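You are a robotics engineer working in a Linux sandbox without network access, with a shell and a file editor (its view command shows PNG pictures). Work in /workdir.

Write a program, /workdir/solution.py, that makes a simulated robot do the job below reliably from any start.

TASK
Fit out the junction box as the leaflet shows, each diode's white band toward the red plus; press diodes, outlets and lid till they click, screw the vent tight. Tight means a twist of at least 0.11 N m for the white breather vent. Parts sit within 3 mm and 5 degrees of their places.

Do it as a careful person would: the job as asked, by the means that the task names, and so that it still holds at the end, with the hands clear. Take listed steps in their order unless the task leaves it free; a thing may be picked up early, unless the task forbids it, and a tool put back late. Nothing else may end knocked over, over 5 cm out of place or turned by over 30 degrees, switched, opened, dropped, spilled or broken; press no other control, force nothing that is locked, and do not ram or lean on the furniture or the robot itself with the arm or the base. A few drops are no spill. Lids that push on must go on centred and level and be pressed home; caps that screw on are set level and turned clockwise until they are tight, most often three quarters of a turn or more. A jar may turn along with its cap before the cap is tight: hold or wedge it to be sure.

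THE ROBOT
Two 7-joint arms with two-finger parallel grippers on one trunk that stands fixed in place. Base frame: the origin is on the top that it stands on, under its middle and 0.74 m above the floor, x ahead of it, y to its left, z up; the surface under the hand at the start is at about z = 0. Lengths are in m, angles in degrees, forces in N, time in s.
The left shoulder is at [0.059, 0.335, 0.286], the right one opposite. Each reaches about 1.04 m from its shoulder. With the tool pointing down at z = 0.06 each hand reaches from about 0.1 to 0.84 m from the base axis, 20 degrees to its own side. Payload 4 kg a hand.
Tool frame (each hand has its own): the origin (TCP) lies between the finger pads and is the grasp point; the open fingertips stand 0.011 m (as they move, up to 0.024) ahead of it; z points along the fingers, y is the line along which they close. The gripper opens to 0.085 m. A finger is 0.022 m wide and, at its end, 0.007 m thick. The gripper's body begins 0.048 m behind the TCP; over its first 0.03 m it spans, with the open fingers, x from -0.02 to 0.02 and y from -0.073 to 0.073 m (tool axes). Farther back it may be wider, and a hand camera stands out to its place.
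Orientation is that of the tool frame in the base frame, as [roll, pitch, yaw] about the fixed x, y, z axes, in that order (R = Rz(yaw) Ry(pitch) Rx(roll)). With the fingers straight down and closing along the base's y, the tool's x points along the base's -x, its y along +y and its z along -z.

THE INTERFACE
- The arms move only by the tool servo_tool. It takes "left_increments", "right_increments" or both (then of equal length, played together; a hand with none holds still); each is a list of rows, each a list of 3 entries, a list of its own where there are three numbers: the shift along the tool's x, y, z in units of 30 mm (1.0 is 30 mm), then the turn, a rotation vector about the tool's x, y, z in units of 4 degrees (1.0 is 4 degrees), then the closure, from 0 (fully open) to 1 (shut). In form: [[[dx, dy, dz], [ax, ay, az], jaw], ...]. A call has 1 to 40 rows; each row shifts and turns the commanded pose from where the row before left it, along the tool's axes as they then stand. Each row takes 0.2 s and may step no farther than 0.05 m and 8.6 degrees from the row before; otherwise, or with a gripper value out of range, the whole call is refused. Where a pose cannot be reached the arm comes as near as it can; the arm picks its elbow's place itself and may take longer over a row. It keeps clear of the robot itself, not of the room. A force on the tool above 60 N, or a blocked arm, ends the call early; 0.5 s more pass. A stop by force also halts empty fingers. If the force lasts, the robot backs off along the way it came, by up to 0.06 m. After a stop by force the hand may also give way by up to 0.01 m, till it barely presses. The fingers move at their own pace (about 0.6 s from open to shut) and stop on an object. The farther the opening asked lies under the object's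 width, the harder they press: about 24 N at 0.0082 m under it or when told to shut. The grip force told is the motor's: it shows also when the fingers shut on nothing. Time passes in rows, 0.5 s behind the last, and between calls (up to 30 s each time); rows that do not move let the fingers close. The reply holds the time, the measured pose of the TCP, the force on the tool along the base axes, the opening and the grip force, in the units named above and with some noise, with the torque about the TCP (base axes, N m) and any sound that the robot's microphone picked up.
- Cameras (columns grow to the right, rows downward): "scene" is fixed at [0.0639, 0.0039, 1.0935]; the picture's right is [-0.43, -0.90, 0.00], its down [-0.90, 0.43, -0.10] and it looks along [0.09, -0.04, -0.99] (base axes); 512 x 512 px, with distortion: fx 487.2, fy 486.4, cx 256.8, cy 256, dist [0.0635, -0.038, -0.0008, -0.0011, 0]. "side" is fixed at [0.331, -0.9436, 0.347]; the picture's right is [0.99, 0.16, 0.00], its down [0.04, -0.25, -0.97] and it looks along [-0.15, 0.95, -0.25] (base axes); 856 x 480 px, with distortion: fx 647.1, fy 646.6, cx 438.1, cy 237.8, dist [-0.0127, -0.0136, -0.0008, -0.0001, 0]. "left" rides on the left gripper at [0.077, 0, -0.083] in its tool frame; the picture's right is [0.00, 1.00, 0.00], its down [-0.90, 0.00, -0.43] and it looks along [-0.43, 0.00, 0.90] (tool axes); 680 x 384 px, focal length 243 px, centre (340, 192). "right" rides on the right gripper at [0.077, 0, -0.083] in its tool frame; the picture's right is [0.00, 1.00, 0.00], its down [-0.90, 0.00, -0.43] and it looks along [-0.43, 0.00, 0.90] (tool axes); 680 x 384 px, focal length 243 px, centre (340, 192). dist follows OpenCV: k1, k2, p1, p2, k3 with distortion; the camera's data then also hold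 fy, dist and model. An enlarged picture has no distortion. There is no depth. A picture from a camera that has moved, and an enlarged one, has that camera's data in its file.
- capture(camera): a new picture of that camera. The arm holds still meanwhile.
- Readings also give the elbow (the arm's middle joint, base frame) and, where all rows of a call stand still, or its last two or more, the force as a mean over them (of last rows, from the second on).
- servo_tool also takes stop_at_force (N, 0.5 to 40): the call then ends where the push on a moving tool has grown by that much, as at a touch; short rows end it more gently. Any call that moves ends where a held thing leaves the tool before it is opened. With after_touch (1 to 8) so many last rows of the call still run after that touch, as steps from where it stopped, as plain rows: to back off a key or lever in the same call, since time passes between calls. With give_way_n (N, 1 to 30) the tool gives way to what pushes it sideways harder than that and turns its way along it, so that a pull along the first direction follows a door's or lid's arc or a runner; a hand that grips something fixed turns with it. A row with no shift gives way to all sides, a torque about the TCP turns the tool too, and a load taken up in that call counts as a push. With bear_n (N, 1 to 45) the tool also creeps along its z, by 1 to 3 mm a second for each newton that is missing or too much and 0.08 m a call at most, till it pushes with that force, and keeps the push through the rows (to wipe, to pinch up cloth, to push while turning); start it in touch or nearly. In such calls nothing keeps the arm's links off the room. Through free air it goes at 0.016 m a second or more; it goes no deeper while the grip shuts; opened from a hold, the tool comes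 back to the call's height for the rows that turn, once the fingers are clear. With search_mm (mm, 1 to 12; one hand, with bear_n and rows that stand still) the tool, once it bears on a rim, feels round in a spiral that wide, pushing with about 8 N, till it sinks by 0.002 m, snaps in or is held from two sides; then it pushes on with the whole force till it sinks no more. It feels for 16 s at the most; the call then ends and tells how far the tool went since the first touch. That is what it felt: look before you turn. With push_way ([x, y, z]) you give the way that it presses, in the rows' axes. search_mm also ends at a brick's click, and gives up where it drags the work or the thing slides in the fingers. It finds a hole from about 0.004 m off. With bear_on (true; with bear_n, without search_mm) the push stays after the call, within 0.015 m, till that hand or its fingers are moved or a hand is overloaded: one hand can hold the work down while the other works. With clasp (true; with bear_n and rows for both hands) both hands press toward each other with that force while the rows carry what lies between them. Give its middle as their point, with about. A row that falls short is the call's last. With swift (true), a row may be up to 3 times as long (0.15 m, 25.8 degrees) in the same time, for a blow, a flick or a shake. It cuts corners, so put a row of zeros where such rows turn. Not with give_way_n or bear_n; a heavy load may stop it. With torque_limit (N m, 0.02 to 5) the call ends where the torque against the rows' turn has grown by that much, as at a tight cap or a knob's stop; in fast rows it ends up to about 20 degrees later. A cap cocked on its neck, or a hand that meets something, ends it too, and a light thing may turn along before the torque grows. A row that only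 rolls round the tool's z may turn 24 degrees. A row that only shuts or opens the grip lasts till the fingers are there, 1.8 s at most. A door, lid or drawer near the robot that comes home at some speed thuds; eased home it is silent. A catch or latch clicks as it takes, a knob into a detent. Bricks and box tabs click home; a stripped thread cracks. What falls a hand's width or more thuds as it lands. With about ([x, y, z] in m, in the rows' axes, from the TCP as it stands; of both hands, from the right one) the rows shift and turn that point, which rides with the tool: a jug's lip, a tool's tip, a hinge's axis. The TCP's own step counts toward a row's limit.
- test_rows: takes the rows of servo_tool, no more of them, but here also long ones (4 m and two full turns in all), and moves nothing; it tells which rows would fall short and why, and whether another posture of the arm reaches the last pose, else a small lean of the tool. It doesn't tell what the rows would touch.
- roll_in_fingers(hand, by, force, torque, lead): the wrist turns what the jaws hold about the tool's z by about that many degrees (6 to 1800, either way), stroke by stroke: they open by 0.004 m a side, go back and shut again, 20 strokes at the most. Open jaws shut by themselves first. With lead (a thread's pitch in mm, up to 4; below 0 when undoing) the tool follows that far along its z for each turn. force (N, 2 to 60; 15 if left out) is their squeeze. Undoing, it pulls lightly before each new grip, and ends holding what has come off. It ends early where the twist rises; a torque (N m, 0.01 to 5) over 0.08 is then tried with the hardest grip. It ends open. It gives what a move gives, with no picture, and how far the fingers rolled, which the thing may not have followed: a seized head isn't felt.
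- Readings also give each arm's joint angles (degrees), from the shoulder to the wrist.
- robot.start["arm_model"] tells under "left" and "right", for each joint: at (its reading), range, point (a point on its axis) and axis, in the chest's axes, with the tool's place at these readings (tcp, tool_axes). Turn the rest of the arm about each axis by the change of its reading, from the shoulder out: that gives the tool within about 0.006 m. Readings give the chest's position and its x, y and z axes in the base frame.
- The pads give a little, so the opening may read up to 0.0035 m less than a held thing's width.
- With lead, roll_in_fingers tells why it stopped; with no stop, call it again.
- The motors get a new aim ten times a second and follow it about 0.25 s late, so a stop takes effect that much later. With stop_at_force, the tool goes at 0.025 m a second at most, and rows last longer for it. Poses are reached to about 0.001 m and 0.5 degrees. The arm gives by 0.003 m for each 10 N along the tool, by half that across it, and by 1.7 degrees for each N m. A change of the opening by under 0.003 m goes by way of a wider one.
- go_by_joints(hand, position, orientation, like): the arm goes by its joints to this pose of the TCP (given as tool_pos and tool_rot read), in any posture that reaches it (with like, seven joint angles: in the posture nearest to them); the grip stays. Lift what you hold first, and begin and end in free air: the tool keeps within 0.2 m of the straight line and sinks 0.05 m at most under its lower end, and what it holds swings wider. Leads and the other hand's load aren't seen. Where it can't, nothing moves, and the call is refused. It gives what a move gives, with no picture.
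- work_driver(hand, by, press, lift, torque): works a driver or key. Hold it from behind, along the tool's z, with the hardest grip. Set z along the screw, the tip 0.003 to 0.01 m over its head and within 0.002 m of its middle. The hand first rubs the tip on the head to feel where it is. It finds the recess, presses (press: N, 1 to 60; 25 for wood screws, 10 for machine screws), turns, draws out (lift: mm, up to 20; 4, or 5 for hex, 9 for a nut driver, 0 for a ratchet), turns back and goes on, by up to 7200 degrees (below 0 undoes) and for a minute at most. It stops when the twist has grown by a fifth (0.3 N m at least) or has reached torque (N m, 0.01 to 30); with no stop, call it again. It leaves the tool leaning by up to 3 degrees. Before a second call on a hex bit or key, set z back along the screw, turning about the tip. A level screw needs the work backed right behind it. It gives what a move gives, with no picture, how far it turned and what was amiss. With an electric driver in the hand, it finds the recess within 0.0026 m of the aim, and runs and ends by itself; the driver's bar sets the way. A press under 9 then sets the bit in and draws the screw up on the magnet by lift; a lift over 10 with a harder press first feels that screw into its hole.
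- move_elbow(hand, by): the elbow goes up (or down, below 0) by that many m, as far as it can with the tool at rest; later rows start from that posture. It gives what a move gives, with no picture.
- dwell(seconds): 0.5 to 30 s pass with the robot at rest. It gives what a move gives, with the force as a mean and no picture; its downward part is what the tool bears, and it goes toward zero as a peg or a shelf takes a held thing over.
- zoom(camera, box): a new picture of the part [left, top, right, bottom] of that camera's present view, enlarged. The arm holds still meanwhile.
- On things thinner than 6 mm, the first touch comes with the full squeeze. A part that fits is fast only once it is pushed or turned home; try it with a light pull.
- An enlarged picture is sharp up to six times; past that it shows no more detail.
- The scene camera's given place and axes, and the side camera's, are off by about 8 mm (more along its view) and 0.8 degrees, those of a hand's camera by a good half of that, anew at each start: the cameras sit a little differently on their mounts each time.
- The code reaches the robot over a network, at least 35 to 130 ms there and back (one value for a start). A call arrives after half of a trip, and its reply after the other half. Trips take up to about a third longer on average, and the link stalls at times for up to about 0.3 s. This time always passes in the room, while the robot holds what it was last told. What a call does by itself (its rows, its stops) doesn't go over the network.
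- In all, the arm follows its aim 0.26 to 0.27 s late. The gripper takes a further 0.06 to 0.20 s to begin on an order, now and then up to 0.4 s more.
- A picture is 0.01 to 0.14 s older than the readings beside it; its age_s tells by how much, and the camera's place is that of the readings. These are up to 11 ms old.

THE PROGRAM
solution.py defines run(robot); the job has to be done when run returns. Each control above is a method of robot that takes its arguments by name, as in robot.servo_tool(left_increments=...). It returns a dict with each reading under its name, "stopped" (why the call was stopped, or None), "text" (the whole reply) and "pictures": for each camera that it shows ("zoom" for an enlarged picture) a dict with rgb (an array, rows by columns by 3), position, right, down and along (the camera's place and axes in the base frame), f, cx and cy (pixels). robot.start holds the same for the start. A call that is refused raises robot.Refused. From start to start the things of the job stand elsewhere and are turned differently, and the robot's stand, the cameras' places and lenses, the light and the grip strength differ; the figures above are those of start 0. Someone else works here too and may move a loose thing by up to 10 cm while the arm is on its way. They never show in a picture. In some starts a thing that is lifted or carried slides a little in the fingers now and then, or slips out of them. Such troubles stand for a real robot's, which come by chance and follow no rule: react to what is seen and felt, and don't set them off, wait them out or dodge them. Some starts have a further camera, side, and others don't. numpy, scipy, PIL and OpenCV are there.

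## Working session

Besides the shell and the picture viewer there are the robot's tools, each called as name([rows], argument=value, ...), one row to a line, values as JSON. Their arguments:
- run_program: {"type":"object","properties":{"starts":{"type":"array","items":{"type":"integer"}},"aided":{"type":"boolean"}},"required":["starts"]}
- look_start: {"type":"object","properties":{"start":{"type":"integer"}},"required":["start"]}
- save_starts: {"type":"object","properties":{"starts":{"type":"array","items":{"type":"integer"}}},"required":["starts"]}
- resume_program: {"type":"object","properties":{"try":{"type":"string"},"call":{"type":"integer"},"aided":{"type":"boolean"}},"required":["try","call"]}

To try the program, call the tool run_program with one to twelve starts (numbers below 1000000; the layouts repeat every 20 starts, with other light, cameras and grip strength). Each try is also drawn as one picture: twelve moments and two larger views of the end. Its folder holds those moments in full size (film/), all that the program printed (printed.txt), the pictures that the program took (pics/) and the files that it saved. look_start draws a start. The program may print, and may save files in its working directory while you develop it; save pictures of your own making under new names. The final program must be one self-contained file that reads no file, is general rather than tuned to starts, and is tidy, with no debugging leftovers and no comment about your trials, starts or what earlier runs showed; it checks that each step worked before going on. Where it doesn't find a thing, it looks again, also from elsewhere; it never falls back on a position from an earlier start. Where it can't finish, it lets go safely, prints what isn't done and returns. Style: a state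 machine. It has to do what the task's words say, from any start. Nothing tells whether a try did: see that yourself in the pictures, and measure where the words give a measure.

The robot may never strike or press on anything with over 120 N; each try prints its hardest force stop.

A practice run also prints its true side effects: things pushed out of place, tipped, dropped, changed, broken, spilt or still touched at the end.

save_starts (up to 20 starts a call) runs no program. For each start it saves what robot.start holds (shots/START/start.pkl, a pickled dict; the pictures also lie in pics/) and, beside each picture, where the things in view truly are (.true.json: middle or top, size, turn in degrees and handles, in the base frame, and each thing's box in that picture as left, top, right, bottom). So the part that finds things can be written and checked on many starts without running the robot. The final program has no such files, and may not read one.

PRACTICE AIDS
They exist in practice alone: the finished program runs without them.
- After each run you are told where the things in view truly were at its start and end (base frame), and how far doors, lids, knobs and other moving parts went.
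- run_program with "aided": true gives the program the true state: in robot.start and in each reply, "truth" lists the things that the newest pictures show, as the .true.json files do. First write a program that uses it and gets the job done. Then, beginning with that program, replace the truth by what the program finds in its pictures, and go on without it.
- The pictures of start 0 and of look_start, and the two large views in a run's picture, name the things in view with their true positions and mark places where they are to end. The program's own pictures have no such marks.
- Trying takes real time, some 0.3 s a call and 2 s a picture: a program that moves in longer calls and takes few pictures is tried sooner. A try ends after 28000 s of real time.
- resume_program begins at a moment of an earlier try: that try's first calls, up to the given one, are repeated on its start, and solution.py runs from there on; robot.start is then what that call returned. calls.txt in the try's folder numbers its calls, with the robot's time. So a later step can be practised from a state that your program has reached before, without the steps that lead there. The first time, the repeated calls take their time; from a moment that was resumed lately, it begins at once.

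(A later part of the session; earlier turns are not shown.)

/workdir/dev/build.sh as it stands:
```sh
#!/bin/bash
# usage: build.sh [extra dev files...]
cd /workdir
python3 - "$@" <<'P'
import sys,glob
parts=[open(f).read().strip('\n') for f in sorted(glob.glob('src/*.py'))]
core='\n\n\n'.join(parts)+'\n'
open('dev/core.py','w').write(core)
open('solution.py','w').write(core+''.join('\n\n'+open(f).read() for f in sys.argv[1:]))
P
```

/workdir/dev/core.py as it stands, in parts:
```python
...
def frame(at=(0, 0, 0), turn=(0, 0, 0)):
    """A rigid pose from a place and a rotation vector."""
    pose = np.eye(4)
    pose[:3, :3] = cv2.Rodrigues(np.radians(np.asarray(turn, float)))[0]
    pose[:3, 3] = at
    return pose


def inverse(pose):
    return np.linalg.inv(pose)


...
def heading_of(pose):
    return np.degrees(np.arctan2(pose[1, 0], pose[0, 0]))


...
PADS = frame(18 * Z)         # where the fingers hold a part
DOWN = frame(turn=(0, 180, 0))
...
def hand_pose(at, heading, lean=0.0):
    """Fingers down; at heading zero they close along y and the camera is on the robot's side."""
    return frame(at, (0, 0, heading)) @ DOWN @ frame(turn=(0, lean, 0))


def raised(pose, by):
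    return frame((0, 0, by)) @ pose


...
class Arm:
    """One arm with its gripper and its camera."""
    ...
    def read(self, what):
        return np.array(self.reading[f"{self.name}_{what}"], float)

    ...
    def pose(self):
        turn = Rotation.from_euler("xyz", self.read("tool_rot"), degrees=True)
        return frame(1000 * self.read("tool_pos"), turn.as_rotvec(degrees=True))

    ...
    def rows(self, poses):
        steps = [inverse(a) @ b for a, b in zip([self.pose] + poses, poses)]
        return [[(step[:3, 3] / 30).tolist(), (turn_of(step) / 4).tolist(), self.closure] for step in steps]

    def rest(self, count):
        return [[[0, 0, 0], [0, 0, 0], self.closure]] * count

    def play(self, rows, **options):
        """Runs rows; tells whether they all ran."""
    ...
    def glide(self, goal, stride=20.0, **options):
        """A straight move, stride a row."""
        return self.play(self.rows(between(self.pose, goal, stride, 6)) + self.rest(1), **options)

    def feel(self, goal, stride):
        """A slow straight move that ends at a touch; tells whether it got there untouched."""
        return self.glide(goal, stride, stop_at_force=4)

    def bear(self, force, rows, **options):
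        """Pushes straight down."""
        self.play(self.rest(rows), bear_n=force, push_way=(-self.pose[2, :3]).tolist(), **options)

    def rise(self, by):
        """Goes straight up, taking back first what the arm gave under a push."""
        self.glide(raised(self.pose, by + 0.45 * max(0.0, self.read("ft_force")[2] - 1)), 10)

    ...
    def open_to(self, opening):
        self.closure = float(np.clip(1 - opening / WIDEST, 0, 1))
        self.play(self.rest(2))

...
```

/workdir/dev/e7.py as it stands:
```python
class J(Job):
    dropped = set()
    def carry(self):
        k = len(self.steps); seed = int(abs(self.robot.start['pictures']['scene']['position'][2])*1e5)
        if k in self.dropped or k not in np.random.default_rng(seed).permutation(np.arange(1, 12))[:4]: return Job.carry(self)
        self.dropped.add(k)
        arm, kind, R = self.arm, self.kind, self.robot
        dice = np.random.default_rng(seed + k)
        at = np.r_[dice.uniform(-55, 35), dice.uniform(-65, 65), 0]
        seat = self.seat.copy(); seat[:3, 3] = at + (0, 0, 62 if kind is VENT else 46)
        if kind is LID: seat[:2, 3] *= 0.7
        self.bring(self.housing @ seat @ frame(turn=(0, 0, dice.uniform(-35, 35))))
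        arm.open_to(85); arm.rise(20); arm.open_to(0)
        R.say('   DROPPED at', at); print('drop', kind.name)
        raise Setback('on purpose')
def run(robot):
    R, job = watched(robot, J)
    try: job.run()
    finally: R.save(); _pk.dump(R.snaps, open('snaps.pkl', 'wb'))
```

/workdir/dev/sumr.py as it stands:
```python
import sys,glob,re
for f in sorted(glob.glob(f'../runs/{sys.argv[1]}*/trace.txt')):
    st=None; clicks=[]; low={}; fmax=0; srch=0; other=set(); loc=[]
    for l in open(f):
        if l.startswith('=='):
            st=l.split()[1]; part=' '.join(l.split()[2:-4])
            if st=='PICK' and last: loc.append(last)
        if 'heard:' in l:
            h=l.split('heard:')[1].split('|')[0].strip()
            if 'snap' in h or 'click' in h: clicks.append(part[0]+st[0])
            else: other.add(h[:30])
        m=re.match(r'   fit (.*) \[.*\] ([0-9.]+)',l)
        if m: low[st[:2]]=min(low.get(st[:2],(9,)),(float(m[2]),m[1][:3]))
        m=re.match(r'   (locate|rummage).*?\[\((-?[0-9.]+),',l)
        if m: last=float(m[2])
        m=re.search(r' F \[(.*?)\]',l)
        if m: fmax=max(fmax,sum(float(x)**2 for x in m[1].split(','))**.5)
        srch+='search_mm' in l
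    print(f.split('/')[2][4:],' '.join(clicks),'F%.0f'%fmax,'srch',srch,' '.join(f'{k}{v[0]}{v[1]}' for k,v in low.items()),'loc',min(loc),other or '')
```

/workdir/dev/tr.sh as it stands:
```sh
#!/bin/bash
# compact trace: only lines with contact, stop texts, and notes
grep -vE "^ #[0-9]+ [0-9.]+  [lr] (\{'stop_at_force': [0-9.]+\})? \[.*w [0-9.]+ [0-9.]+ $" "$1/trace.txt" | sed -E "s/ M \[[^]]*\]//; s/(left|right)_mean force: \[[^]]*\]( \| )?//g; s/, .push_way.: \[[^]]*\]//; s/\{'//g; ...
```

```bash
cd /workdir; cat > dev/probe0.py <<'P'
def probe(robot):
    st = dict(robot.start); st['pictures'] = {}
    name = min(("left", "right"), key=lambda h: st[h + "_tool_pos"][2])
    st['pictures'][name] = robot.capture(camera=name)['pictures'][name]
    class P:
        start = st
        def __getattr__(self, n): return getattr(robot, n)
    arm = Arm(P(), name); arm.closure = 1.0 if arm.read("gripper_force") > 5 else 1 - arm.opening / 85
    def show(t):
        print(t, arm.pose[:3, 3].round(1).tolist(), arm.read("ft_force").tolist(), arm.read("moment").tolist(), round(arm.opening, 1), arm.heard); arm.heard = ""
    def pull(n, way=Z):
        arm.open_to(0); show("grip")
        for _ in range(n):
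            arm.play(arm.rows([frame(1.2 * way) @ arm.pose]) + arm.rest(2)); h = arm.heard; show("pull")
            if "pop" in h: break
    print(robot.start["stopped"], re.findall("heard.*", robot.start["text"]))
    return arm, show, pull
P
cat > dev/probe1.py <<'P'
def run(robot):
    arm, show, pull = probe(robot)
    home = arm.pose
    pull(3)
    arm.glide(home); arm.open_to(32); arm.rise(25); arm.open_to(0)
    arm.feel(raised(arm.pose, -30), 2); show("touch")
    for f in (8, 12, 16, 22, 32):
        arm.bear(f, 10); show(f)
    arm.rise(10); arm.open_to(32); arm.glide(home, 5)
    pull(6)
P
dev/build.sh dev/probe0.py dev/probe1.py
```

```text
(no output)
```

resume_program(try="026_start86", call=471)

```text
start 86: the program ran to its end; ended at 894 s after 25 calls; force stops 0; side effects: jb vent is still touched; picture: runs/029_start86/film.png
truly, at the start (base frame, m): brass terminal block middle [0.19, 0.206, 0.005], turned 33.0 degrees; brass terminal block middle [0.269, -0.043, 0.005], turned 66.0 degrees; brass terminal block middle [0.303, 0.23, 0.005], turned 88.0 degrees; brass terminal block middle [0.311, 0.341, 0.005], turned 30.0 degrees; bypass diode middle [0.234, 0.304, 0.01], turned 15.0 degrees; bypass diode middle [0.477, 0.068, 0.01], turned -67.0 degrees; bypass diode middle [0.174, 0.125, 0.01], turned -152.0 degrees; red cable outlet middle [0.502, -0.048, 0.01], turned 176.0 degrees; blue cable outlet middle [0.206, -0.244, 0.01], turned -28.0 degrees; finned lid middle [0.345, -0.242, 0.011], turned 37.0 degrees; white breather vent middle [0.306, -0.128, 0.01], turned -136.0 degrees; junction box housing middle [0.378, 0.02, 0.021], turned -90.0 degrees; junction box leaflet middle [0.637, 0.02, 0.133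], turned -90.0 degrees; roller leaflet middle [0.636, 0.58, 0.133], turned -90.0 degrees; scrap tray middle [0.428, 0.43, 0.015], turned -90.0 degrees; worn wheel middle [0.288, 0.44, 0.013], turned -90.0 degrees
truly, at the end (base frame, m): red cable outlet middle [0.328, 0.059, 0.026], turned -90.0 degrees; blue cable outlet middle [0.328, -0.019, 0.026], turned -90.0 degrees; finned lid middle [0.378, 0.02, 0.049], turned -90.0 degrees; white breather vent middle [0.378, 0.02, 0.062], turned -88.0 degrees; junction box housing middle [0.378, 0.02, 0.021], turned -90.0 degrees; diode board middle [0.408, 0.21, 0.006], turned -90.0 degrees; junction box leaflet middle [0.637, 0.02, 0.133], turned -90.0 degrees; untidy teal t-shirt middle [0.316, -0.69, 0.008], its own corners (two of the hem, then the upper outer ends) [[0.125, -0.597, 0.002], [0.233, -0.51, 0.002], [0.131, -0.699, 0.008], [0.118, -0.623, 0.001]], the middle of its top edge [0.453, -0.503, 0.011], 33% lying open; scrap tray middle [0.428, 0.43, 0.015], turned -90.0 degrees; worn wheel middle [0.288, 0.44, 0.013], turned -90.0 degrees
the twist at the wrist rose to the torque asked for []
grip [378.2, 20.9, 79.7] [-0.2, -0.7, 0.7] [-0.03, -0.03, 0.02] 21.1 
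pull [378.1, 20.8, 80.3] [0.1, 0.3, -1.4] [-0.01, -0.01, -0.01] 21.1 
pull [378.2, 20.9, 81.8] [0.1, -0.8, -0.1] [-0.01, 0.02, 0.01] 21.1 
pull [378.1, 20.8, 82.7] [0.0, 0.9, -0.6] [0.03, 0.01, 0.03] 21.1 
touch [377.7, 21.1, 89.3] [0.0, -0.2, 1.0] [-0.02, 0.04, 0.02] 0.1 
8 [378.1, 20.9, 89.1] [-2.4, -0.1, 8.8] [0.1, 0.03, -0.02] 0.1 
12 [378.2, 20.7, 89.0] [-2.7, 1.1, 11.0] [0.13, 0.04, -0.06] 0.1 
16 [378.6, 20.7, 88.6] [-2.6, 2.3, 14.2] [0.13, 0.06, -0.04] 0.1 
22 [378.8, 20.1, 87.9] [-3.4, 1.9, 22.5] [0.26, 0.05, -0.04] 0.1 
32 [378.9, 19.9, 87.8] [-6.0, 5.1, 33.1] [0.36, 0.07, -0.08] 0.1 
grip [378.4, 20.8, 80.6] [0.0, 0.8, 0.4] [0.0, -0.04, 0.02] 20.8 
pull [377.5, 20.9, 81.6] [-0.1, -0.1, 0.6] [-0.04, -0.05, -0.02] 20.8 
pull [377.5, 20.8, 82.7] [0.6, 0.0, -0.2] [-0.01, -0.02, -0.01] 20.8 
pull [377.6, 21.1, 84.2] [0.1, -0.4, -0.1] [0.02, -0.02, -0.01] 20.8 
pull [377.6, 20.9, 85.6] [-0.6, 0.2, -0.5] [0.0, -0.01, -0.03] 20.8 
pull [378.6, 20.9, 86.0] [0.2, -0.7, -0.5] [0.0, 0.0, 0.03] 20.8 
pull [378.3, 21.1, 88.0] [-0.6, 0.2, -0.2] [-0.02, 0.01, 0.0] 20.8
```

```bash
cd /workdir/dev; for d in ../runs/02[45]_start*; do echo -n "$(basename $d): "; ./tr.sh $d 250 | awk '/== INSERT lid/{p=1} /== CHECK lid/{p=0} p' | grep -E "bear_n|PRESS|off " | sed -E 's/.*bear_n: ([0-9]+)( search_mm: 3)?\} \[[^ ]+ [^ ]+ ([^]]+)\] F \[[^ ]+ [^ ]+ ([^]]+)\](.*snap)?.*/b\1\2 z\3 F\4\5/; s/ w [0-9].*snap/ SNAP/; s/ search_mm: 3/S/; s/== PRESS.*/PRESS/; s/ *off \[[^ ]+ [^ ]+ ([^ ]+) .*/(\1)/' | tr '\n' ' '; echo; done; grep -n roll_in ../runs/026_start8[0-9]/calls.txt | awk -F'[/: ]' '{print $3,$6,$7}' | tr '\n' ';'
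```

```text
024_start40: b6 z66.7 F5.8 (1.29) PRESS b22 z77.0 F23.1 
024_start41: b6 z68.4 F3.3 (3.71) b10S z68.4 F0.8 b8 z68.1 F5.6 (3.41) b12S z68.5 F3.0 b10 z67.9 F10.1 (3.2) b14S z67.6 F8.1 b12 z67.5 F10.6 (2.82) PRESS b22 z77.1 F21.3 
024_start42: b6 z68.3 F5.0 (3.16) b10S z66.6 F0.8 b8 z66.1 F7.1 (0.96) PRESS b22 z77.2 F22.5 
024_start43: b6 z66.6 F4.1 (0.92) PRESS b22 z76.9 F23.1 
024_start44: b6 z67.6 F5.1 (1.18) PRESS b22 z77.2 F22.7 
024_start45: b6 z66.4 F5.3 (1.34) PRESS b22 z77.1 F23.1 
024_start46: b6 z66.6 F3.9 (1.22) PRESS b22 z77.0 F21.6 
024_start47: b6 z66.7 F4.9 (1.62) 
024_start50: b6 z67.1 F5.2 (1.26) PRESS b22 z77.1 F21.7 
024_start52: b6 z69.0 F5.2 (3.52) b10S z67.7 F7.7 b8 z67.7 F7.9 (2.22) 
025_start54: b6 z66.8 F5.6 (1.6) 
025_start55: b6 z67.5 F5.3 (1.19) 
025_start61: b6 z67.5 F5.3 (1.31) PRESS b22 z77.2 F21.7 
025_start62: b6 z66.5 F5.2 (1.3) 
025_start66: b6 z66.1 F4.5 (0.92) 
025_start69: b6 z65.5 F3.0 (1.07) 
025_start71: b6 z66.9 F4.9 (1.35) 
025_start74: b6 z69.0 F5.7 (1.66) PRESS b22 z77.1 F22.4 
025_start77: b6 z70.6 F4.3 (4.22) b10S z68.1 F0.8 b8 z67.3 F6.0 (0.9) PRESS b22 z77.2 F20.5 
025_start78: b6 z66.2 F6.2 (0.94) PRESS b22 z77.2 F20.8 
026_start80 393 651.6;026_start80 394 677.1;026_start81 397 673.6;026_start81 398 699.1;026_start82 504 879.0;026_start82 505 904.4;026_start83 406 668.5;026_start83 407 694.1;026_start84 522 867.8;026_start84 523 893.3;026_start85 437 705.8;026_start85 438 731.4;026_start86 450 788.9;026_start86 451 812.2;026_start86 471 855.0;026_start87 378 630.8;026_start87 379 656.5;026_start88 399 652.2;026_start88 400 677.7;026_start89 591 1051.6;026_start89 592 1076.7;
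```

```bash
cd /workdir; cat > dev/probe1.py <<'P'
def run(robot):
    arm, show, pull = probe(robot)
    home = arm.pose
    pull(12)
    for lift in (0, 2, 4, 8):
        arm.glide(raised(home, lift), 2); show("lift %d" % lift)
        arm.feel(raised(home, -2), 1); show("down")
        for f in (8, 16):
            arm.bear(f, 10); h = arm.heard; show(f)
            if h: return
        arm.rise(0)
P
dev/build.sh dev/probe0.py dev/probe1.py
```

```text
(no output)
```

resume_program(try="026_start87", call=379)

```text
start 87: the program ran to its end; ended at 710 s after 34 calls; force stops 0; side effects: jb vent is still touched; picture: runs/030_start87/film.png
truly, at the start (base frame, m): brass terminal block middle [0.28, 0.25, 0.005], turned -16.0 degrees; brass terminal block middle [0.269, -0.013, 0.005], turned -51.0 degrees; brass terminal block middle [0.246, -0.076, 0.005], turned -157.0 degrees; brass terminal block middle [0.277, -0.336, 0.005], turned 29.0 degrees; bypass diode middle [0.503, -0.085, 0.01], turned -82.0 degrees; bypass diode middle [0.139, 0.214, 0.01], turned 103.0 degrees; bypass diode middle [0.265, 0.108, 0.01], turned 144.0 degrees; red cable outlet middle [0.093, -0.031, 0.01], turned -160.0 degrees; blue cable outlet middle [0.363, -0.227, 0.01], turned -96.0 degrees; finned lid middle [0.376, -0.387, 0.011], turned 81.0 degrees; white breather vent middle [0.498, 0.077, 0.01], turned -45.0 degrees; diode board middle [0.408, 0.11, 0.006], turned -90.0 degrees; scrap tray middle [0.428, 0.33, 0.015], turned -90.0 degrees; junction box leaflet middle [0.637, -0.08, 0.133], turned -90.0 degrees; junction box housing middle [0.378, -0.08, 0.021], turned -90.0 degrees; worn wheel middle [0.288, 0.34, 0.013], turned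 -90.0 degrees
truly, at the end (base frame, m): brass terminal block middle [0.387, -0.041, 0.02], turned -90.0 degrees; brass terminal block middle [0.387, -0.092, 0.02], turned -89.0 degrees; brass terminal block middle [0.388, -0.119, 0.02], turned 91.0 degrees; brass terminal block middle [0.387, -0.066, 0.02], turned 91.0 degrees; bypass diode middle [0.386, -0.054, 0.027], turned -90.0 degrees; bypass diode middle [0.387, -0.105, 0.027], turned -89.0 degrees; bypass diode middle [0.387, -0.079, 0.027], turned -89.0 degrees; red cable outlet middle [0.331, -0.041, 0.026], turned -89.0 degrees; blue cable outlet middle [0.331, -0.119, 0.026], turned -89.0 degrees; finned lid middle [0.379, -0.08, 0.046], turned 91.0 degrees; white breather vent middle [0.378, -0.08, 0.06], turned -63.0 degrees; junction box housing middle [0.381, -0.08, 0.025], turned -89.0 degrees; diode board middle [0.408, 0.11, 0.006], turned -90.0 degrees; junction box leaflet middle [0.637, -0.08, 0.133], turned -90.0 degrees; roller parts board middle [0.368, 0.62, 0.01], turned -90.0 degrees; new wheel middle [0.428, 0.62, 0.021], turned -90.0 degrees
the twist at the wrist rose to the torque asked for []
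grip [377.8, -79.5, 81.0] [-0.4, -0.5, 0.4] [0.0, 0.0, 0.04] 21.1 
pull [377.7, -79.6, 81.0] [-0.4, -0.4, -2.7] [-0.01, 0.03, 0.01] 21.1 
pull [378.0, -79.2, 83.0] [0.0, -1.1, -3.6] [-0.08, 0.0, -0.03] 21.1 
pull [378.0, -79.3, 83.0] [-0.5, -0.8, -3.1] [-0.06, 0.03, -0.08] 21.1 
pull [377.7, -79.3, 85.3] [0.4, -0.8, -3.9] [-0.03, -0.01, -0.04] 21.1 
pull [377.7, -79.4, 85.3] [-0.4, 0.5, -2.8] [0.0, -0.01, -0.04] 21.1 
pull [377.8, -79.4, 87.7] [-0.3, 0.5, -3.6] [0.0, 0.0, -0.03] 21.1 
pull [377.6, -79.3, 88.5] [0.2, 0.7, -3.5] [0.01, -0.01, 0.01] 21.1 
pull [377.6, -79.4, 89.4] [0.7, 0.4, -2.8] [-0.02, -0.03, 0.0] 21.1 
pull [377.5, -79.4, 90.4] [0.3, -0.1, -3.3] [-0.03, 0.0, 0.02] 21.1 
pull [378.4, -80.1, 91.5] [0.4, 0.3, -3.1] [0.02, -0.04, 0.01] 21.1 
pull [378.2, -80.3, 92.6] [0.0, -0.4, -3.3] [0.02, 0.01, 0.0] 21.1 
pull [377.3, -79.5, 93.6] [-0.8, -1.0, -2.5] [0.01, 0.01, -0.02] 21.1 
lift 0 [378.2, -79.4, 86.4] [-2.9, -3.6, 8.1] [0.02, -0.26, -0.09] 21.1 
down [378.7, -79.4, 86.6] [-1.1, -2.7, 0.9] [0.08, -0.16, -0.13] 21.7 
8 [378.7, -79.4, 86.3] [-3.9, -3.4, 8.0] [0.0, -0.25, -0.11] 21.7 
16 [377.9, -79.6, 84.3] [-6.6, -5.5, 17.1] [0.01, -0.26, -0.19] 21.7 
lift 2 [378.9, -79.3, 84.9] [-3.5, -4.0, 6.0] [0.1, -0.24, -0.16] 21.7 
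down [378.7, -79.4, 84.8] [-1.2, -1.5, 0.2] [0.02, -0.07, -0.05] 21.7 
8 [378.8, -79.3, 84.6] [-3.6, -3.8, 7.8] [0.1, -0.31, -0.12] 21.7 
16 [378.9, -79.3, 84.4] [-5.3, -3.7, 16.7] [0.02, -0.29, -0.17] 21.7 
lift 4 [378.9, -79.2, 85.0] [0.3, -2.8, 0.5] [0.04, -0.26, -0.17] 21.7 
down [378.8, -79.3, 85.0] [0.6, -0.9, 0.8] [0.08, -0.26, -0.07] 21.7 
8 [378.8, -79.3, 84.7] [-2.6, -2.8, 7.2] [0.17, -0.4, -0.15] 21.7 
16 [378.6, -79.6, 84.3] [-4.5, -4.2, 15.5] [0.08, -0.41, -0.12] 21.7 
lift 8 [377.5, -79.9, 87.2] [0.8, 1.1, -3.4] [0.07, 0.03, -0.07] 21.7 
down [377.0, -79.5, 84.7] [-1.1, -1.4, -0.5] [0.13, -0.12, -0.02] 21.7 
8 [377.1, -79.5, 84.5] [-3.8, -3.9, 6.4] [0.03, -0.17, -0.06] 21.7 
16 [377.4, -79.5, 84.4] [-6.1, -5.2, 16.8] [-0.03, -0.17, 0.0] 21.7
```

```bash
cd /workdir; cat > dev/probe1.py <<'P'
def run(robot):
    arm, show, pull = probe(robot)
    home = arm.pose
    arm.rise(25); arm.open_to(0)
    for y in (35, -35):
        arm.glide(frame((0, y, 25)) @ home)
        arm.feel(raised(arm.pose, -40), 2); show("touch fins")
        for f in (12, 25):
            arm.bear(f, 10); h = arm.heard; show(f)
            if h: print("latched by fins")
        arm.rise(30)
    arm.open_to(32); arm.glide(raised(home, 25)); arm.glide(home, 5)
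    pull(2)
    for lift in (5, 8, 15):
        arm.glide(raised(home, lift), 2); show("lift %d" % lift)
        if arm.read("ft_force")[2] < -2.3: return
        arm.feel(raised(home, -2), 1); show("down")
        for f in (8, 16):
            arm.bear(f, 10); h = arm.heard; show(f)
            if h: return
        arm.rise(0)
P
dev/build.sh dev/probe0.py dev/probe1.py
```

```text
(no output)
```

resume_program(try="026_start86", call=471)

```text
start 86: the program ran to its end; ended at 892 s after 20 calls; force stops 0; side effects: jb vent is still touched; picture: runs/031_start86/film.png
truly, at the start (base frame, m): brass terminal block middle [0.19, 0.206, 0.005], turned 33.0 degrees; brass terminal block middle [0.269, -0.043, 0.005], turned 66.0 degrees; brass terminal block middle [0.303, 0.23, 0.005], turned 88.0 degrees; brass terminal block middle [0.311, 0.341, 0.005], turned 30.0 degrees; bypass diode middle [0.234, 0.304, 0.01], turned 15.0 degrees; bypass diode middle [0.477, 0.068, 0.01], turned -67.0 degrees; bypass diode middle [0.174, 0.125, 0.01], turned -152.0 degrees; red cable outlet middle [0.502, -0.048, 0.01], turned 176.0 degrees; blue cable outlet middle [0.206, -0.244, 0.01], turned -28.0 degrees; finned lid middle [0.345, -0.242, 0.011], turned 37.0 degrees; white breather vent middle [0.306, -0.128, 0.01], turned -136.0 degrees; junction box housing middle [0.378, 0.02, 0.021], turned -90.0 degrees; junction box leaflet middle [0.637, 0.02, 0.133], turned -90.0 degrees; roller leaflet middle [0.636, 0.58, 0.133], turned -90.0 degrees; scrap tray middle [0.428, 0.43, 0.015], turned -90.0 degrees; worn wheel middle [0.288, 0.44, 0.013], turned -90.0 degrees
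truly, at the end (base frame, m): red cable outlet middle [0.328, 0.058, 0.031], turned -90.0 degrees; blue cable outlet middle [0.328, -0.02, 0.03], turned -90.0 degrees; finned lid middle [0.377, 0.019, 0.046], turned -90.0 degrees; white breather vent middle [0.377, 0.019, 0.059], turned -88.0 degrees; junction box housing middle [0.377, 0.019, 0.026], turned -90.0 degrees; diode board middle [0.408, 0.21, 0.006], turned -90.0 degrees; junction box leaflet middle [0.637, 0.02, 0.133], turned -90.0 degrees; untidy teal t-shirt middle [0.316, -0.69, 0.008], its own corners (two of the hem, then the upper outer ends) [[0.125, -0.597, 0.002], [0.233, -0.51, 0.002], [0.131, -0.699, 0.008], [0.118, -0.623, 0.001]], the middle of its top edge [0.453, -0.503, 0.011], 33% lying open; scrap tray middle [0.428, 0.43, 0.015], turned -90.0 degrees; worn wheel middle [0.288, 0.44, 0.013], turned -90.0 degrees
the twist at the wrist rose to the torque asked for []
touch fins [378.0, 56.4, 77.2] [0.3, -0.2, 0.8] [-0.01, -0.03, 0.03] 0.0 
12 [378.3, 56.5, 76.1] [-2.2, 3.0, 13.7] [0.01, 0.06, -0.03] 0.0 
25 [378.5, 56.0, 75.5] [-3.8, 3.2, 25.6] [0.09, 0.12, -0.07] 0.0 heard: snap
latched by fins
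touch fins [378.7, -14.9, 76.2] [-0.4, 0.6, 1.2] [0.01, 0.0, 0.03] 0.0 
12 [378.7, -15.0, 75.9] [-2.6, 2.0, 12.2] [0.14, 0.03, 0.01] 0.0 
25 [378.6, -14.9, 75.7] [-5.2, 5.5, 24.3] [0.2, 0.12, -0.02] 0.0 
grip [378.9, 21.8, 80.7] [-1.3, 2.7, 1.3] [0.02, -0.04, -0.04] 20.7 
pull [378.9, 21.8, 80.8] [-0.7, 1.2, 1.0] [0.03, -0.06, -0.06] 20.7 
pull [378.9, 21.8, 80.8] [-0.5, 0.0, -3.0] [-0.03, 0.0, -0.02] 20.7 
lift 5 [377.8, 20.9, 85.4] [-0.4, 1.7, -3.7] [0.08, -0.05, -0.04] 20.7
```

```bash
cd /workdir; cat > dev/probe1.py <<'P'
def run(robot):
    arm, show, pull = probe(robot)
    h0 = heading_of(arm.pose @ DOWN)
    home = hand_pose((378.2, 20.7, 82.0), h0)
    def latch():
        arm.open_to(40); arm.rise(25); arm.glide(frame((0, 35, 25)) @ home); arm.open_to(0)
        arm.feel(raised(arm.pose, -40), 2); arm.heard = ""; arm.bear(25, 10); print("   latch", arm.heard); arm.heard = ""
        arm.rise(30); arm.open_to(40); arm.glide(raised(home, 25))
    def roll(by):
        r = arm.reading = robot.roll_in_fingers(hand=arm.name, by=by, force=15 if by > 0 else 40, lead=1.5 * np.sign(by), **({"torque": 0.16} if by > 0 else {"torque": 0.4}))
        return f"[{r['fingers rolled']} {arm.pose[:3,3].round(1).tolist()} {re.findall('heard.*', r['text'])} {(r['stopped'] or '')[-22:]}]"
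    latch()
    for name, d, t in (("nominal", (0,0,0), (0,0,0)), ("low2", (0,0,-2), (0,0,0)), ("low4", (0,0,-4), (0,0,0)), ("x2", (2,0,0), (0,0,0)), ("y2", (0,2,0), (0,0,0)),
                       ("tilt2", (0,0,0), (2,0,0)), ("tilt2y", (0,0,0), (0,2,0)), ("high2", (0,0,2), (0,0,0))):
        arm.open_to(40); arm.glide(home, 5)
        a = roll(-720)
        if "pop" in a: latch()
        arm.open_to(40); arm.glide(frame(np.array(d) + 2 * Z) @ home @ PADS @ frame(turn=t) @ inverse(PADS), 5)
        b = roll(900)
        print(name, a, b)
        if "pop" in b: latch()
P
dev/build.sh dev/probe0.py dev/probe1.py
```

```text
(no output)
```

resume_program(try="026_start86", call=471)

```text
start 86: the program ran to its end; ended at 1955 s after 58 calls; force stops 0; side effects: none; picture: runs/032_start86/film.png
truly, at the start (base frame, m): brass terminal block middle [0.19, 0.206, 0.005], turned 33.0 degrees; brass terminal block middle [0.269, -0.043, 0.005], turned 66.0 degrees; brass terminal block middle [0.303, 0.23, 0.005], turned 88.0 degrees; brass terminal block middle [0.311, 0.341, 0.005], turned 30.0 degrees; bypass diode middle [0.234, 0.304, 0.01], turned 15.0 degrees; bypass diode middle [0.477, 0.068, 0.01], turned -67.0 degrees; bypass diode middle [0.174, 0.125, 0.01], turned -152.0 degrees; red cable outlet middle [0.502, -0.048, 0.01], turned 176.0 degrees; blue cable outlet middle [0.206, -0.244, 0.01], turned -28.0 degrees; finned lid middle [0.345, -0.242, 0.011], turned 37.0 degrees; white breather vent middle [0.306, -0.128, 0.01], turned -136.0 degrees; junction box housing middle [0.378, 0.02, 0.021], turned -90.0 degrees; junction box leaflet middle [0.637, 0.02, 0.133], turned -90.0 degrees; roller leaflet middle [0.636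, 0.58, 0.133], turned -90.0 degrees; scrap tray middle [0.428, 0.43, 0.015], turned -90.0 degrees; worn wheel middle [0.288, 0.44, 0.013], turned -90.0 degrees
truly, at the end (base frame, m): red cable outlet middle [0.328, 0.059, 0.026], turned -89.0 degrees; blue cable outlet middle [0.329, -0.019, 0.026], turned -89.0 degrees; finned lid middle [0.378, 0.02, 0.041], turned -89.0 degrees; white breather vent middle [0.378, 0.02, 0.055], turned -90.0 degrees; junction box housing middle [0.378, 0.02, 0.021], turned -89.0 degrees; diode board middle [0.408, 0.21, 0.006], turned -90.0 degrees; junction box leaflet middle [0.637, 0.02, 0.133], turned -90.0 degrees; untidy teal t-shirt middle [0.316, -0.69, 0.008], its own corners (two of the hem, then the upper outer ends) [[0.125, -0.597, 0.002], [0.233, -0.51, 0.002], [0.131, -0.699, 0.008], [0.118, -0.623, 0.001]], the middle of its top edge [0.453, -0.503, 0.011], 33% lying open; scrap tray middle [0.428, 0.43, 0.015], turned -90.0 degrees; worn wheel middle [0.288, 0.44, 0.013], turned -90.0 degrees
the twist at the wrist rose to the torque asked for []
   latch heard: snap
nominal [-720.0 [377.7, 21.1, 84.6] [] ] [703.0 [377.6, 20.1, 82.0] [] o the torque asked for]
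low2 [-720.0 [377.9, 19.9, 84.5] [] ] [703.0 [377.9, 20.3, 78.1] [] o the torque asked for]
low4 [-720.0 [377.3, 20.2, 84.7] [] ] [709.0 [377.6, 20.0, 79.9] [] o the torque asked for]
x2 [-720.0 [377.6, 20.9, 86.2] [] ] [702.0 [378.0, 20.4, 80.3] [] o the torque asked for]
y2 [-720.0 [378.2, 20.1, 85.5] [] ] [702.0 [377.9, 20.4, 80.8] [] o the torque asked for]
tilt2 [-720.0 [377.2, 20.2, 85.7] [] ] [703.0 [377.5, 20.4, 82.0] [] o the torque asked for]
tilt2y [-720.0 [377.6, 20.6, 85.1] [] ] [703.0 [378.5, 21.6, 82.9] [] o the torque asked for]
high2 [-720.0 [377.7, 20.9, 85.2] [] ] [703.0 [377.8, 20.2, 82.3] [] o the torque asked for]
```

```bash
cd /workdir/dev; for r in 025_start54 025_start66 024_start40; do ./tr.sh ../runs/$r 170 | awk '/== INSERT lid/{p=1} /== FIND vent/{p=0} p'; done; sed -n 392,442p ../runs/026_start86/calls.txt | awk '{printf "%s %s %s; ", $1,$2,substr($4,1,5)}'
```

```text
== INSERT lid call 375 cpu 80
 #376 576.3  r saf: 4} [378.2 -179.5 66.9] F [-0.1 0.5 -0.1] w 22.6 39.8 stopped in row 8 : TOUCH
 #377 578.1  r bear_n: 6} [378.3 -179.4 66.8] F [-1.0 -0.8 5.6] w 22.6 39.8 
   off [-0.09 0.39 1.6 -0.23 -0.06 -0.08]
 #378 579.7  r  [378.2 -179.4 66.8] F [0.0 0.0 0.1] w 31.1 0.1 heard: snap
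== CHECK lid call 379 cpu 80
   fit lid [-0.33 -0.57 0.1 -0.16 0.37 -0.05] 0.75
== INSERT lid call 375 cpu 102
 #376 604.7  l saf: 4} [378.5 19.6 66.2] F [-0.3 -0.6 -0.2] w 22.8 36.0 stopped in row 8 : TOUCH
 #377 606.6  l bear_n: 6} [378.6 19.5 66.1] F [-0.5 2.1 4.5] w 22.8 35.1 
   off [-0.54 -0.14 0.92 0.04 0.01 -0.09]
 #378 608.5  l  [378.5 19.6 66.2] F [-0.1 -0.4 -0.7] w 31.1 0.0 heard: snap
== CHECK lid call 379 cpu 102
   fit lid [-0.22 -0.53 0.25 -0.28 -0.49 -0.27] 0.78
== INSERT lid call 352 cpu 89
 #353 566.8  r saf: 4} [378.7 -80.7 66.8] F [0.0 0.2 1.9] w 23.1 42.2 stopped in row 9 : TOUCH
 #354 568.6  r bear_n: 6} [378.7 -80.5 66.7] F [-1.6 -1.3 5.8] w 23.1 41.7 
   off [0.24 0.03 1.29 -0.1 0.02 -0.17]
 #355 570.3  r  [378.8 -80.4 66.8] F [-0.6 -0.2 0.0] w 30.9 0.0 
== PRESS lid call 356 cpu 89
 #357 573.1  r  [378.6 -80.2 88.9] F [-0.3 0.7 -1.2] w 0.0 32.3 
 #359 576.6  r saf: 4} [378.8 -80.1 77.1] F [0.1 -0.4 0.4] w 0.0 31.8 heard: snap | stopped in row 9 : TOUCH
 #360 579.3  r bear_n: 22} [378.8 -79.9 77.0] F [-4.7 -3.9 23.1] w 0.0 32.0 
 #362 582.3  r  [378.2 -80.1 92.4] F [0.8 -0.8 0.3] w 60.1 0.1 
== CHECK lid call 362 cpu 89
   fit lid [0.17 -0.22 0.22 -0.45 0.24 -0.2] 0.8
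392 625.6 servo; 393 628.0 servo; 394 629.8 servo; 395 631.4 servo; 396 632.8 servo; 397 632.9 zoom; 398 634.8 test_; 399 637.0 servo; 400 637.0 zoom; 401 637.2 test_; 402 639.1 servo; 403 639.3 zoom; 404 640.5 test_; 405 644.9 servo; 406 645.0 zoom; 407 647.7 servo; 408 647.8 zoom; 409 649.7 servo; 410 649.7 zoom; 411 651.5 servo; 412 652.9 servo; 413 653.0 zoom; 414 653.3 test_; 415 661.9 servo; 416 662.0 zoom; 417 664.1 servo; 418 666.0 servo; 419 667.3 servo; 420 668.7 servo; 421 669.0 test_; 422 673.2 servo; 423 673.3 zoom; 424 673.4 test_; 425 675.6 servo; 426 675.7 zoom; 427 677.4 test_; 428 679.6 servo; 429 679.7 zoom; 430 682.0 servo; 431 682.1 zoom; 432 684.0 servo; 433 684.0 zoom; 434 685.4 servo; 435 686.8 servo; 436 686.9 zoom; 437 687.0 test_; 438 692.2 servo; 439 692.4 zoom; 440 692.5 zoom; 441 694.0 servo; 442 695.2 servo; 
```

```bash
cd /workdir; python3 - <<'P'
s=open('dev/probe1.py').read()
s=s[:s.index("    latch()\n    for name")]+'''    first = arm.pose
    arm.open_to(40); arm.glide(raised(home, 3), 5)
    print("relaxed", roll(900), roll(900))
    for k in range(4):
        arm.open_to(40); arm.glide(home, 5)
        a = roll(-980)
        if "pop" in a: latch()
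        arm.open_to(40); arm.glide(first, 5); arm.open_to(0); arm.bear(12, 12); show("borne")
        b = roll(900) + roll(900)
        print(k, a, b)
        if "pop" in b: latch()
'''
open('dev/probe1.py','w').write(s)
P
dev/build.sh dev/probe0.py dev/probe1.py
```

```text
(no output)
```

resume_program(try="026_start86", call=449)

```text
start 86: the program ran to its end; ended at 1402 s after 41 calls; force stops 0; side effects: none; picture: runs/033_start86/film.png
truly, at the start (base frame, m): brass terminal block middle [0.19, 0.206, 0.005], turned 33.0 degrees; brass terminal block middle [0.269, -0.043, 0.005], turned 66.0 degrees; brass terminal block middle [0.303, 0.23, 0.005], turned 88.0 degrees; brass terminal block middle [0.311, 0.341, 0.005], turned 30.0 degrees; bypass diode middle [0.234, 0.304, 0.01], turned 15.0 degrees; bypass diode middle [0.477, 0.068, 0.01], turned -67.0 degrees; bypass diode middle [0.174, 0.125, 0.01], turned -152.0 degrees; red cable outlet middle [0.502, -0.048, 0.01], turned 176.0 degrees; blue cable outlet middle [0.206, -0.244, 0.01], turned -28.0 degrees; finned lid middle [0.345, -0.242, 0.011], turned 37.0 degrees; white breather vent middle [0.306, -0.128, 0.01], turned -136.0 degrees; junction box housing middle [0.378, 0.02, 0.021], turned -90.0 degrees; junction box leaflet middle [0.637, 0.02, 0.133], turned -90.0 degrees; roller leaflet middle [0.636, 0.58, 0.133], turned -90.0 degrees; scrap tray middle [0.428, 0.43, 0.015], turned -90.0 degrees; worn wheel middle [0.288, 0.44, 0.013], turned -90.0 degrees
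truly, at the end (base frame, m): red cable outlet middle [0.328, 0.059, 0.026], turned -89.0 degrees; blue cable outlet middle [0.329, -0.019, 0.026], turned -89.0 degrees; finned lid middle [0.378, 0.02, 0.042], turned -90.0 degrees; white breather vent middle [0.378, 0.02, 0.056], turned 43.0 degrees; junction box housing middle [0.378, 0.02, 0.021], turned -89.0 degrees; diode board middle [0.408, 0.21, 0.006], turned -90.0 degrees; junction box leaflet middle [0.637, 0.02, 0.133], turned -90.0 degrees; untidy teal t-shirt middle [0.316, -0.69, 0.008], its own corners (two of the hem, then the upper outer ends) [[0.125, -0.597, 0.002], [0.233, -0.51, 0.002], [0.131, -0.699, 0.008], [0.118, -0.623, 0.001]], the middle of its top edge [0.453, -0.503, 0.011], 33% lying open; scrap tray middle [0.428, 0.43, 0.015], turned -90.0 degrees; worn wheel middle [0.288, 0.44, 0.013], turned -90.0 degrees
None []
relaxed [171.0 [378.8, 19.3, 79.0] [] read and is still held] [585.0 [378.6, 20.2, 77.2] [] o the torque asked for]
borne [378.8, 20.3, 89.8] [-0.3, 0.8, 12.5] [0.08, 0.08, 0.04] 21.7 
0 [-940.0 [378.9, 20.3, 91.5] [] read and is still held] [900.0 [378.5, 20.6, 87.1] [] ][164.0 [378.3, 20.2, 86.6] [] o the torque asked for]
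borne [377.0, 20.4, 85.7] [1.2, 0.7, 9.8] [0.05, -0.02, -0.02] 21.7 
1 [-760.0 [377.6, 20.8, 85.0] [] ] [760.0 [378.5, 20.0, 84.4] [] o the torque asked for][2.0 [378.6, 20.0, 84.4] [] o the torque asked for]
borne [378.2, 20.3, 85.2] [-1.8, 1.6, 12.9] [0.05, 0.07, -0.02] 21.3 
2 [-760.0 [378.6, 20.6, 85.0] [] ] [760.0 [378.6, 20.1, 83.3] [] o the torque asked for][2.0 [379.3, 20.4, 83.4] [] o the torque asked for]
borne [379.0, 20.3, 85.5] [-2.0, 2.9, 10.1] [0.03, 0.04, 0.02] 21.6 
3 [-760.0 [378.6, 20.8, 85.7] [] ] [760.0 [378.7, 20.5, 83.6] [] o the torque asked for][2.0 [378.6, 20.4, 83.6] [] o the torque asked for]
```

```bash
cd /workdir/dev; python3 - <<'P'
import glob,re,numpy as np,collections
D=collections.defaultdict(list)
for f in sorted(glob.glob('../runs/0[12][0-9]_start*/trace.txt')):
    if int(f.split('/')[2][:3])<17: continue
    st=None
    for l in open(f):
        if l.startswith('=='): st=l.split(' call')[0][10:] if l.startswith('== INSERT') else None
        elif st and l.strip().startswith('off '):
            D[st].append(float(re.findall(r'-?[0-9.]+',l)[2])); st=None
for k in ('vent','lid'): print(k,np.sort(D[k]).round(1).tolist())
P
grep -h -B1 "heard: snap" ../runs/02[245]_start*/trace.txt | grep snap | grep -oE "bear_n': [0-9]+" | sort | uniq -c; grep -n "FAILED_FIT =" -A1 ../src/*.py; grep -n "robot\.\|heard\|clicked" ../src/40_arm.py ../src/70_job.py | cut -c1-150; grep -n "heard\|clicked" trace.py e7.py sumr.py | cut -c1-160
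```

```text
vent [4.0, 4.7, 4.8, 4.9, 4.9, 4.9, 4.9, 4.9, 4.9, 5.0, 5.0, 5.1, 5.1, 5.1, 5.1, 5.1, 5.1, 5.1, 5.2, 5.2, 5.2, 5.2, 5.2, 5.4, 5.4, 5.4, 5.4, 7.2]
lid [0.9, 0.9, 0.9, 1.0, 1.1, 1.1, 1.2, 1.2, 1.2, 1.2, 1.2, 1.2, 1.3, 1.3, 1.3, 1.3, 1.3, 1.4, 1.4, 1.5, 1.5, 1.6, 1.6, 1.7, 3.2, 3.5, 3.7, 4.2, 5.0]
     60 bear_n': 10
     20 bear_n': 22
../src/30_vision.py:3:FAILED_FIT = (ValueError, cv2.error)     # what a picture without anything usable in it may raise
../src/30_vision.py-4-
../src/40_arm.py:62:        self.robot, self.name, self.reading = robot, name, robot.start
../src/40_arm.py:64:        joints = 1000 * (np.array(robot.start["arm_model"][name]["point"]) + robot.start["chest position"])
../src/40_arm.py:67:        self.closure, self.heard, self.trail = 0.0, "", []
../src/40_arm.py:69:        self.lens = Picture(robot.start["pictures"][name], self.mount)
../src/40_arm.py:94:    def heard_click(self):
../src/40_arm.py:95:        return "snap" in self.heard or "click" in self.heard
../src/40_arm.py:130:            self.reading = self.robot.servo_tool(**{f"{self.name}_increments": rows[first:first + 40]}, **options)
../src/40_arm.py:131:            self.heard += "".join(re.findall(r"heard:.*", self.reading["text"]))
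../src/40_arm.py:138:        return "fall short" not in self.robot.test_rows(**{f"{self.name}_increments": self.rows(sparse)})["text"]
../src/40_arm.py:215:        self.reading = self.robot.move_elbow(hand=self.name, by=0.3)
../src/40_arm.py:225:            self.reading = self.robot.go_by_joints(hand=self.name, position=self.read("tool_pos").tolist(),
../src/40_arm.py:247:        picture = Picture(self.robot.zoom(camera=self.name, box=window)["pictures"]["zoom"], self.mount,
../src/70_job.py:57:        self.clicked = False         # whether it has clicked in its seat
../src/70_job.py:68:            except (Setback, self.robot.Refused, *FAILED_FIT) as trouble:
../src/70_job.py:113:        return self.arm.heard_click or (self.centred(ASTRAY) and self.off_seat()[2, 3] < self.kind.inside)
../src/70_job.py:123:        return ((self.clicked or self.kind is VENT or len(self.failed) < 2)
../src/70_job.py:523:        self.failed, self.drags, self.clicked = [], [], False
../src/70_job.py:574:        arm.heard = ""
../src/70_job.py:588:        self.clicked |= arm.heard_click
../src/70_job.py:589:        return State.PRESS if kind.clicks and not self.clicked else State.CHECK
../src/70_job.py:603:            if arm.heard_click:
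../src/70_job.py:605:        self.clicked = arm.heard_click or arm.pose[2, 3] - top[2, 3] < 0.5
../src/70_job.py:608:        if not self.clicked:
../src/70_job.py:616:            arm.reading = self.robot.roll_in_fingers(hand=arm.name, by=900, force=15, torque=TIGHT, lead=THREAD)
../src/70_job.py:632:        self.setbacks, self.last_seen, self.clicked, self.failed, self.drags = 0, None, False, [], []
sumr.py:8:        if 'heard:' in l:
sumr.py:9:            h=l.split('heard:')[1].split('|')[0].strip()
```

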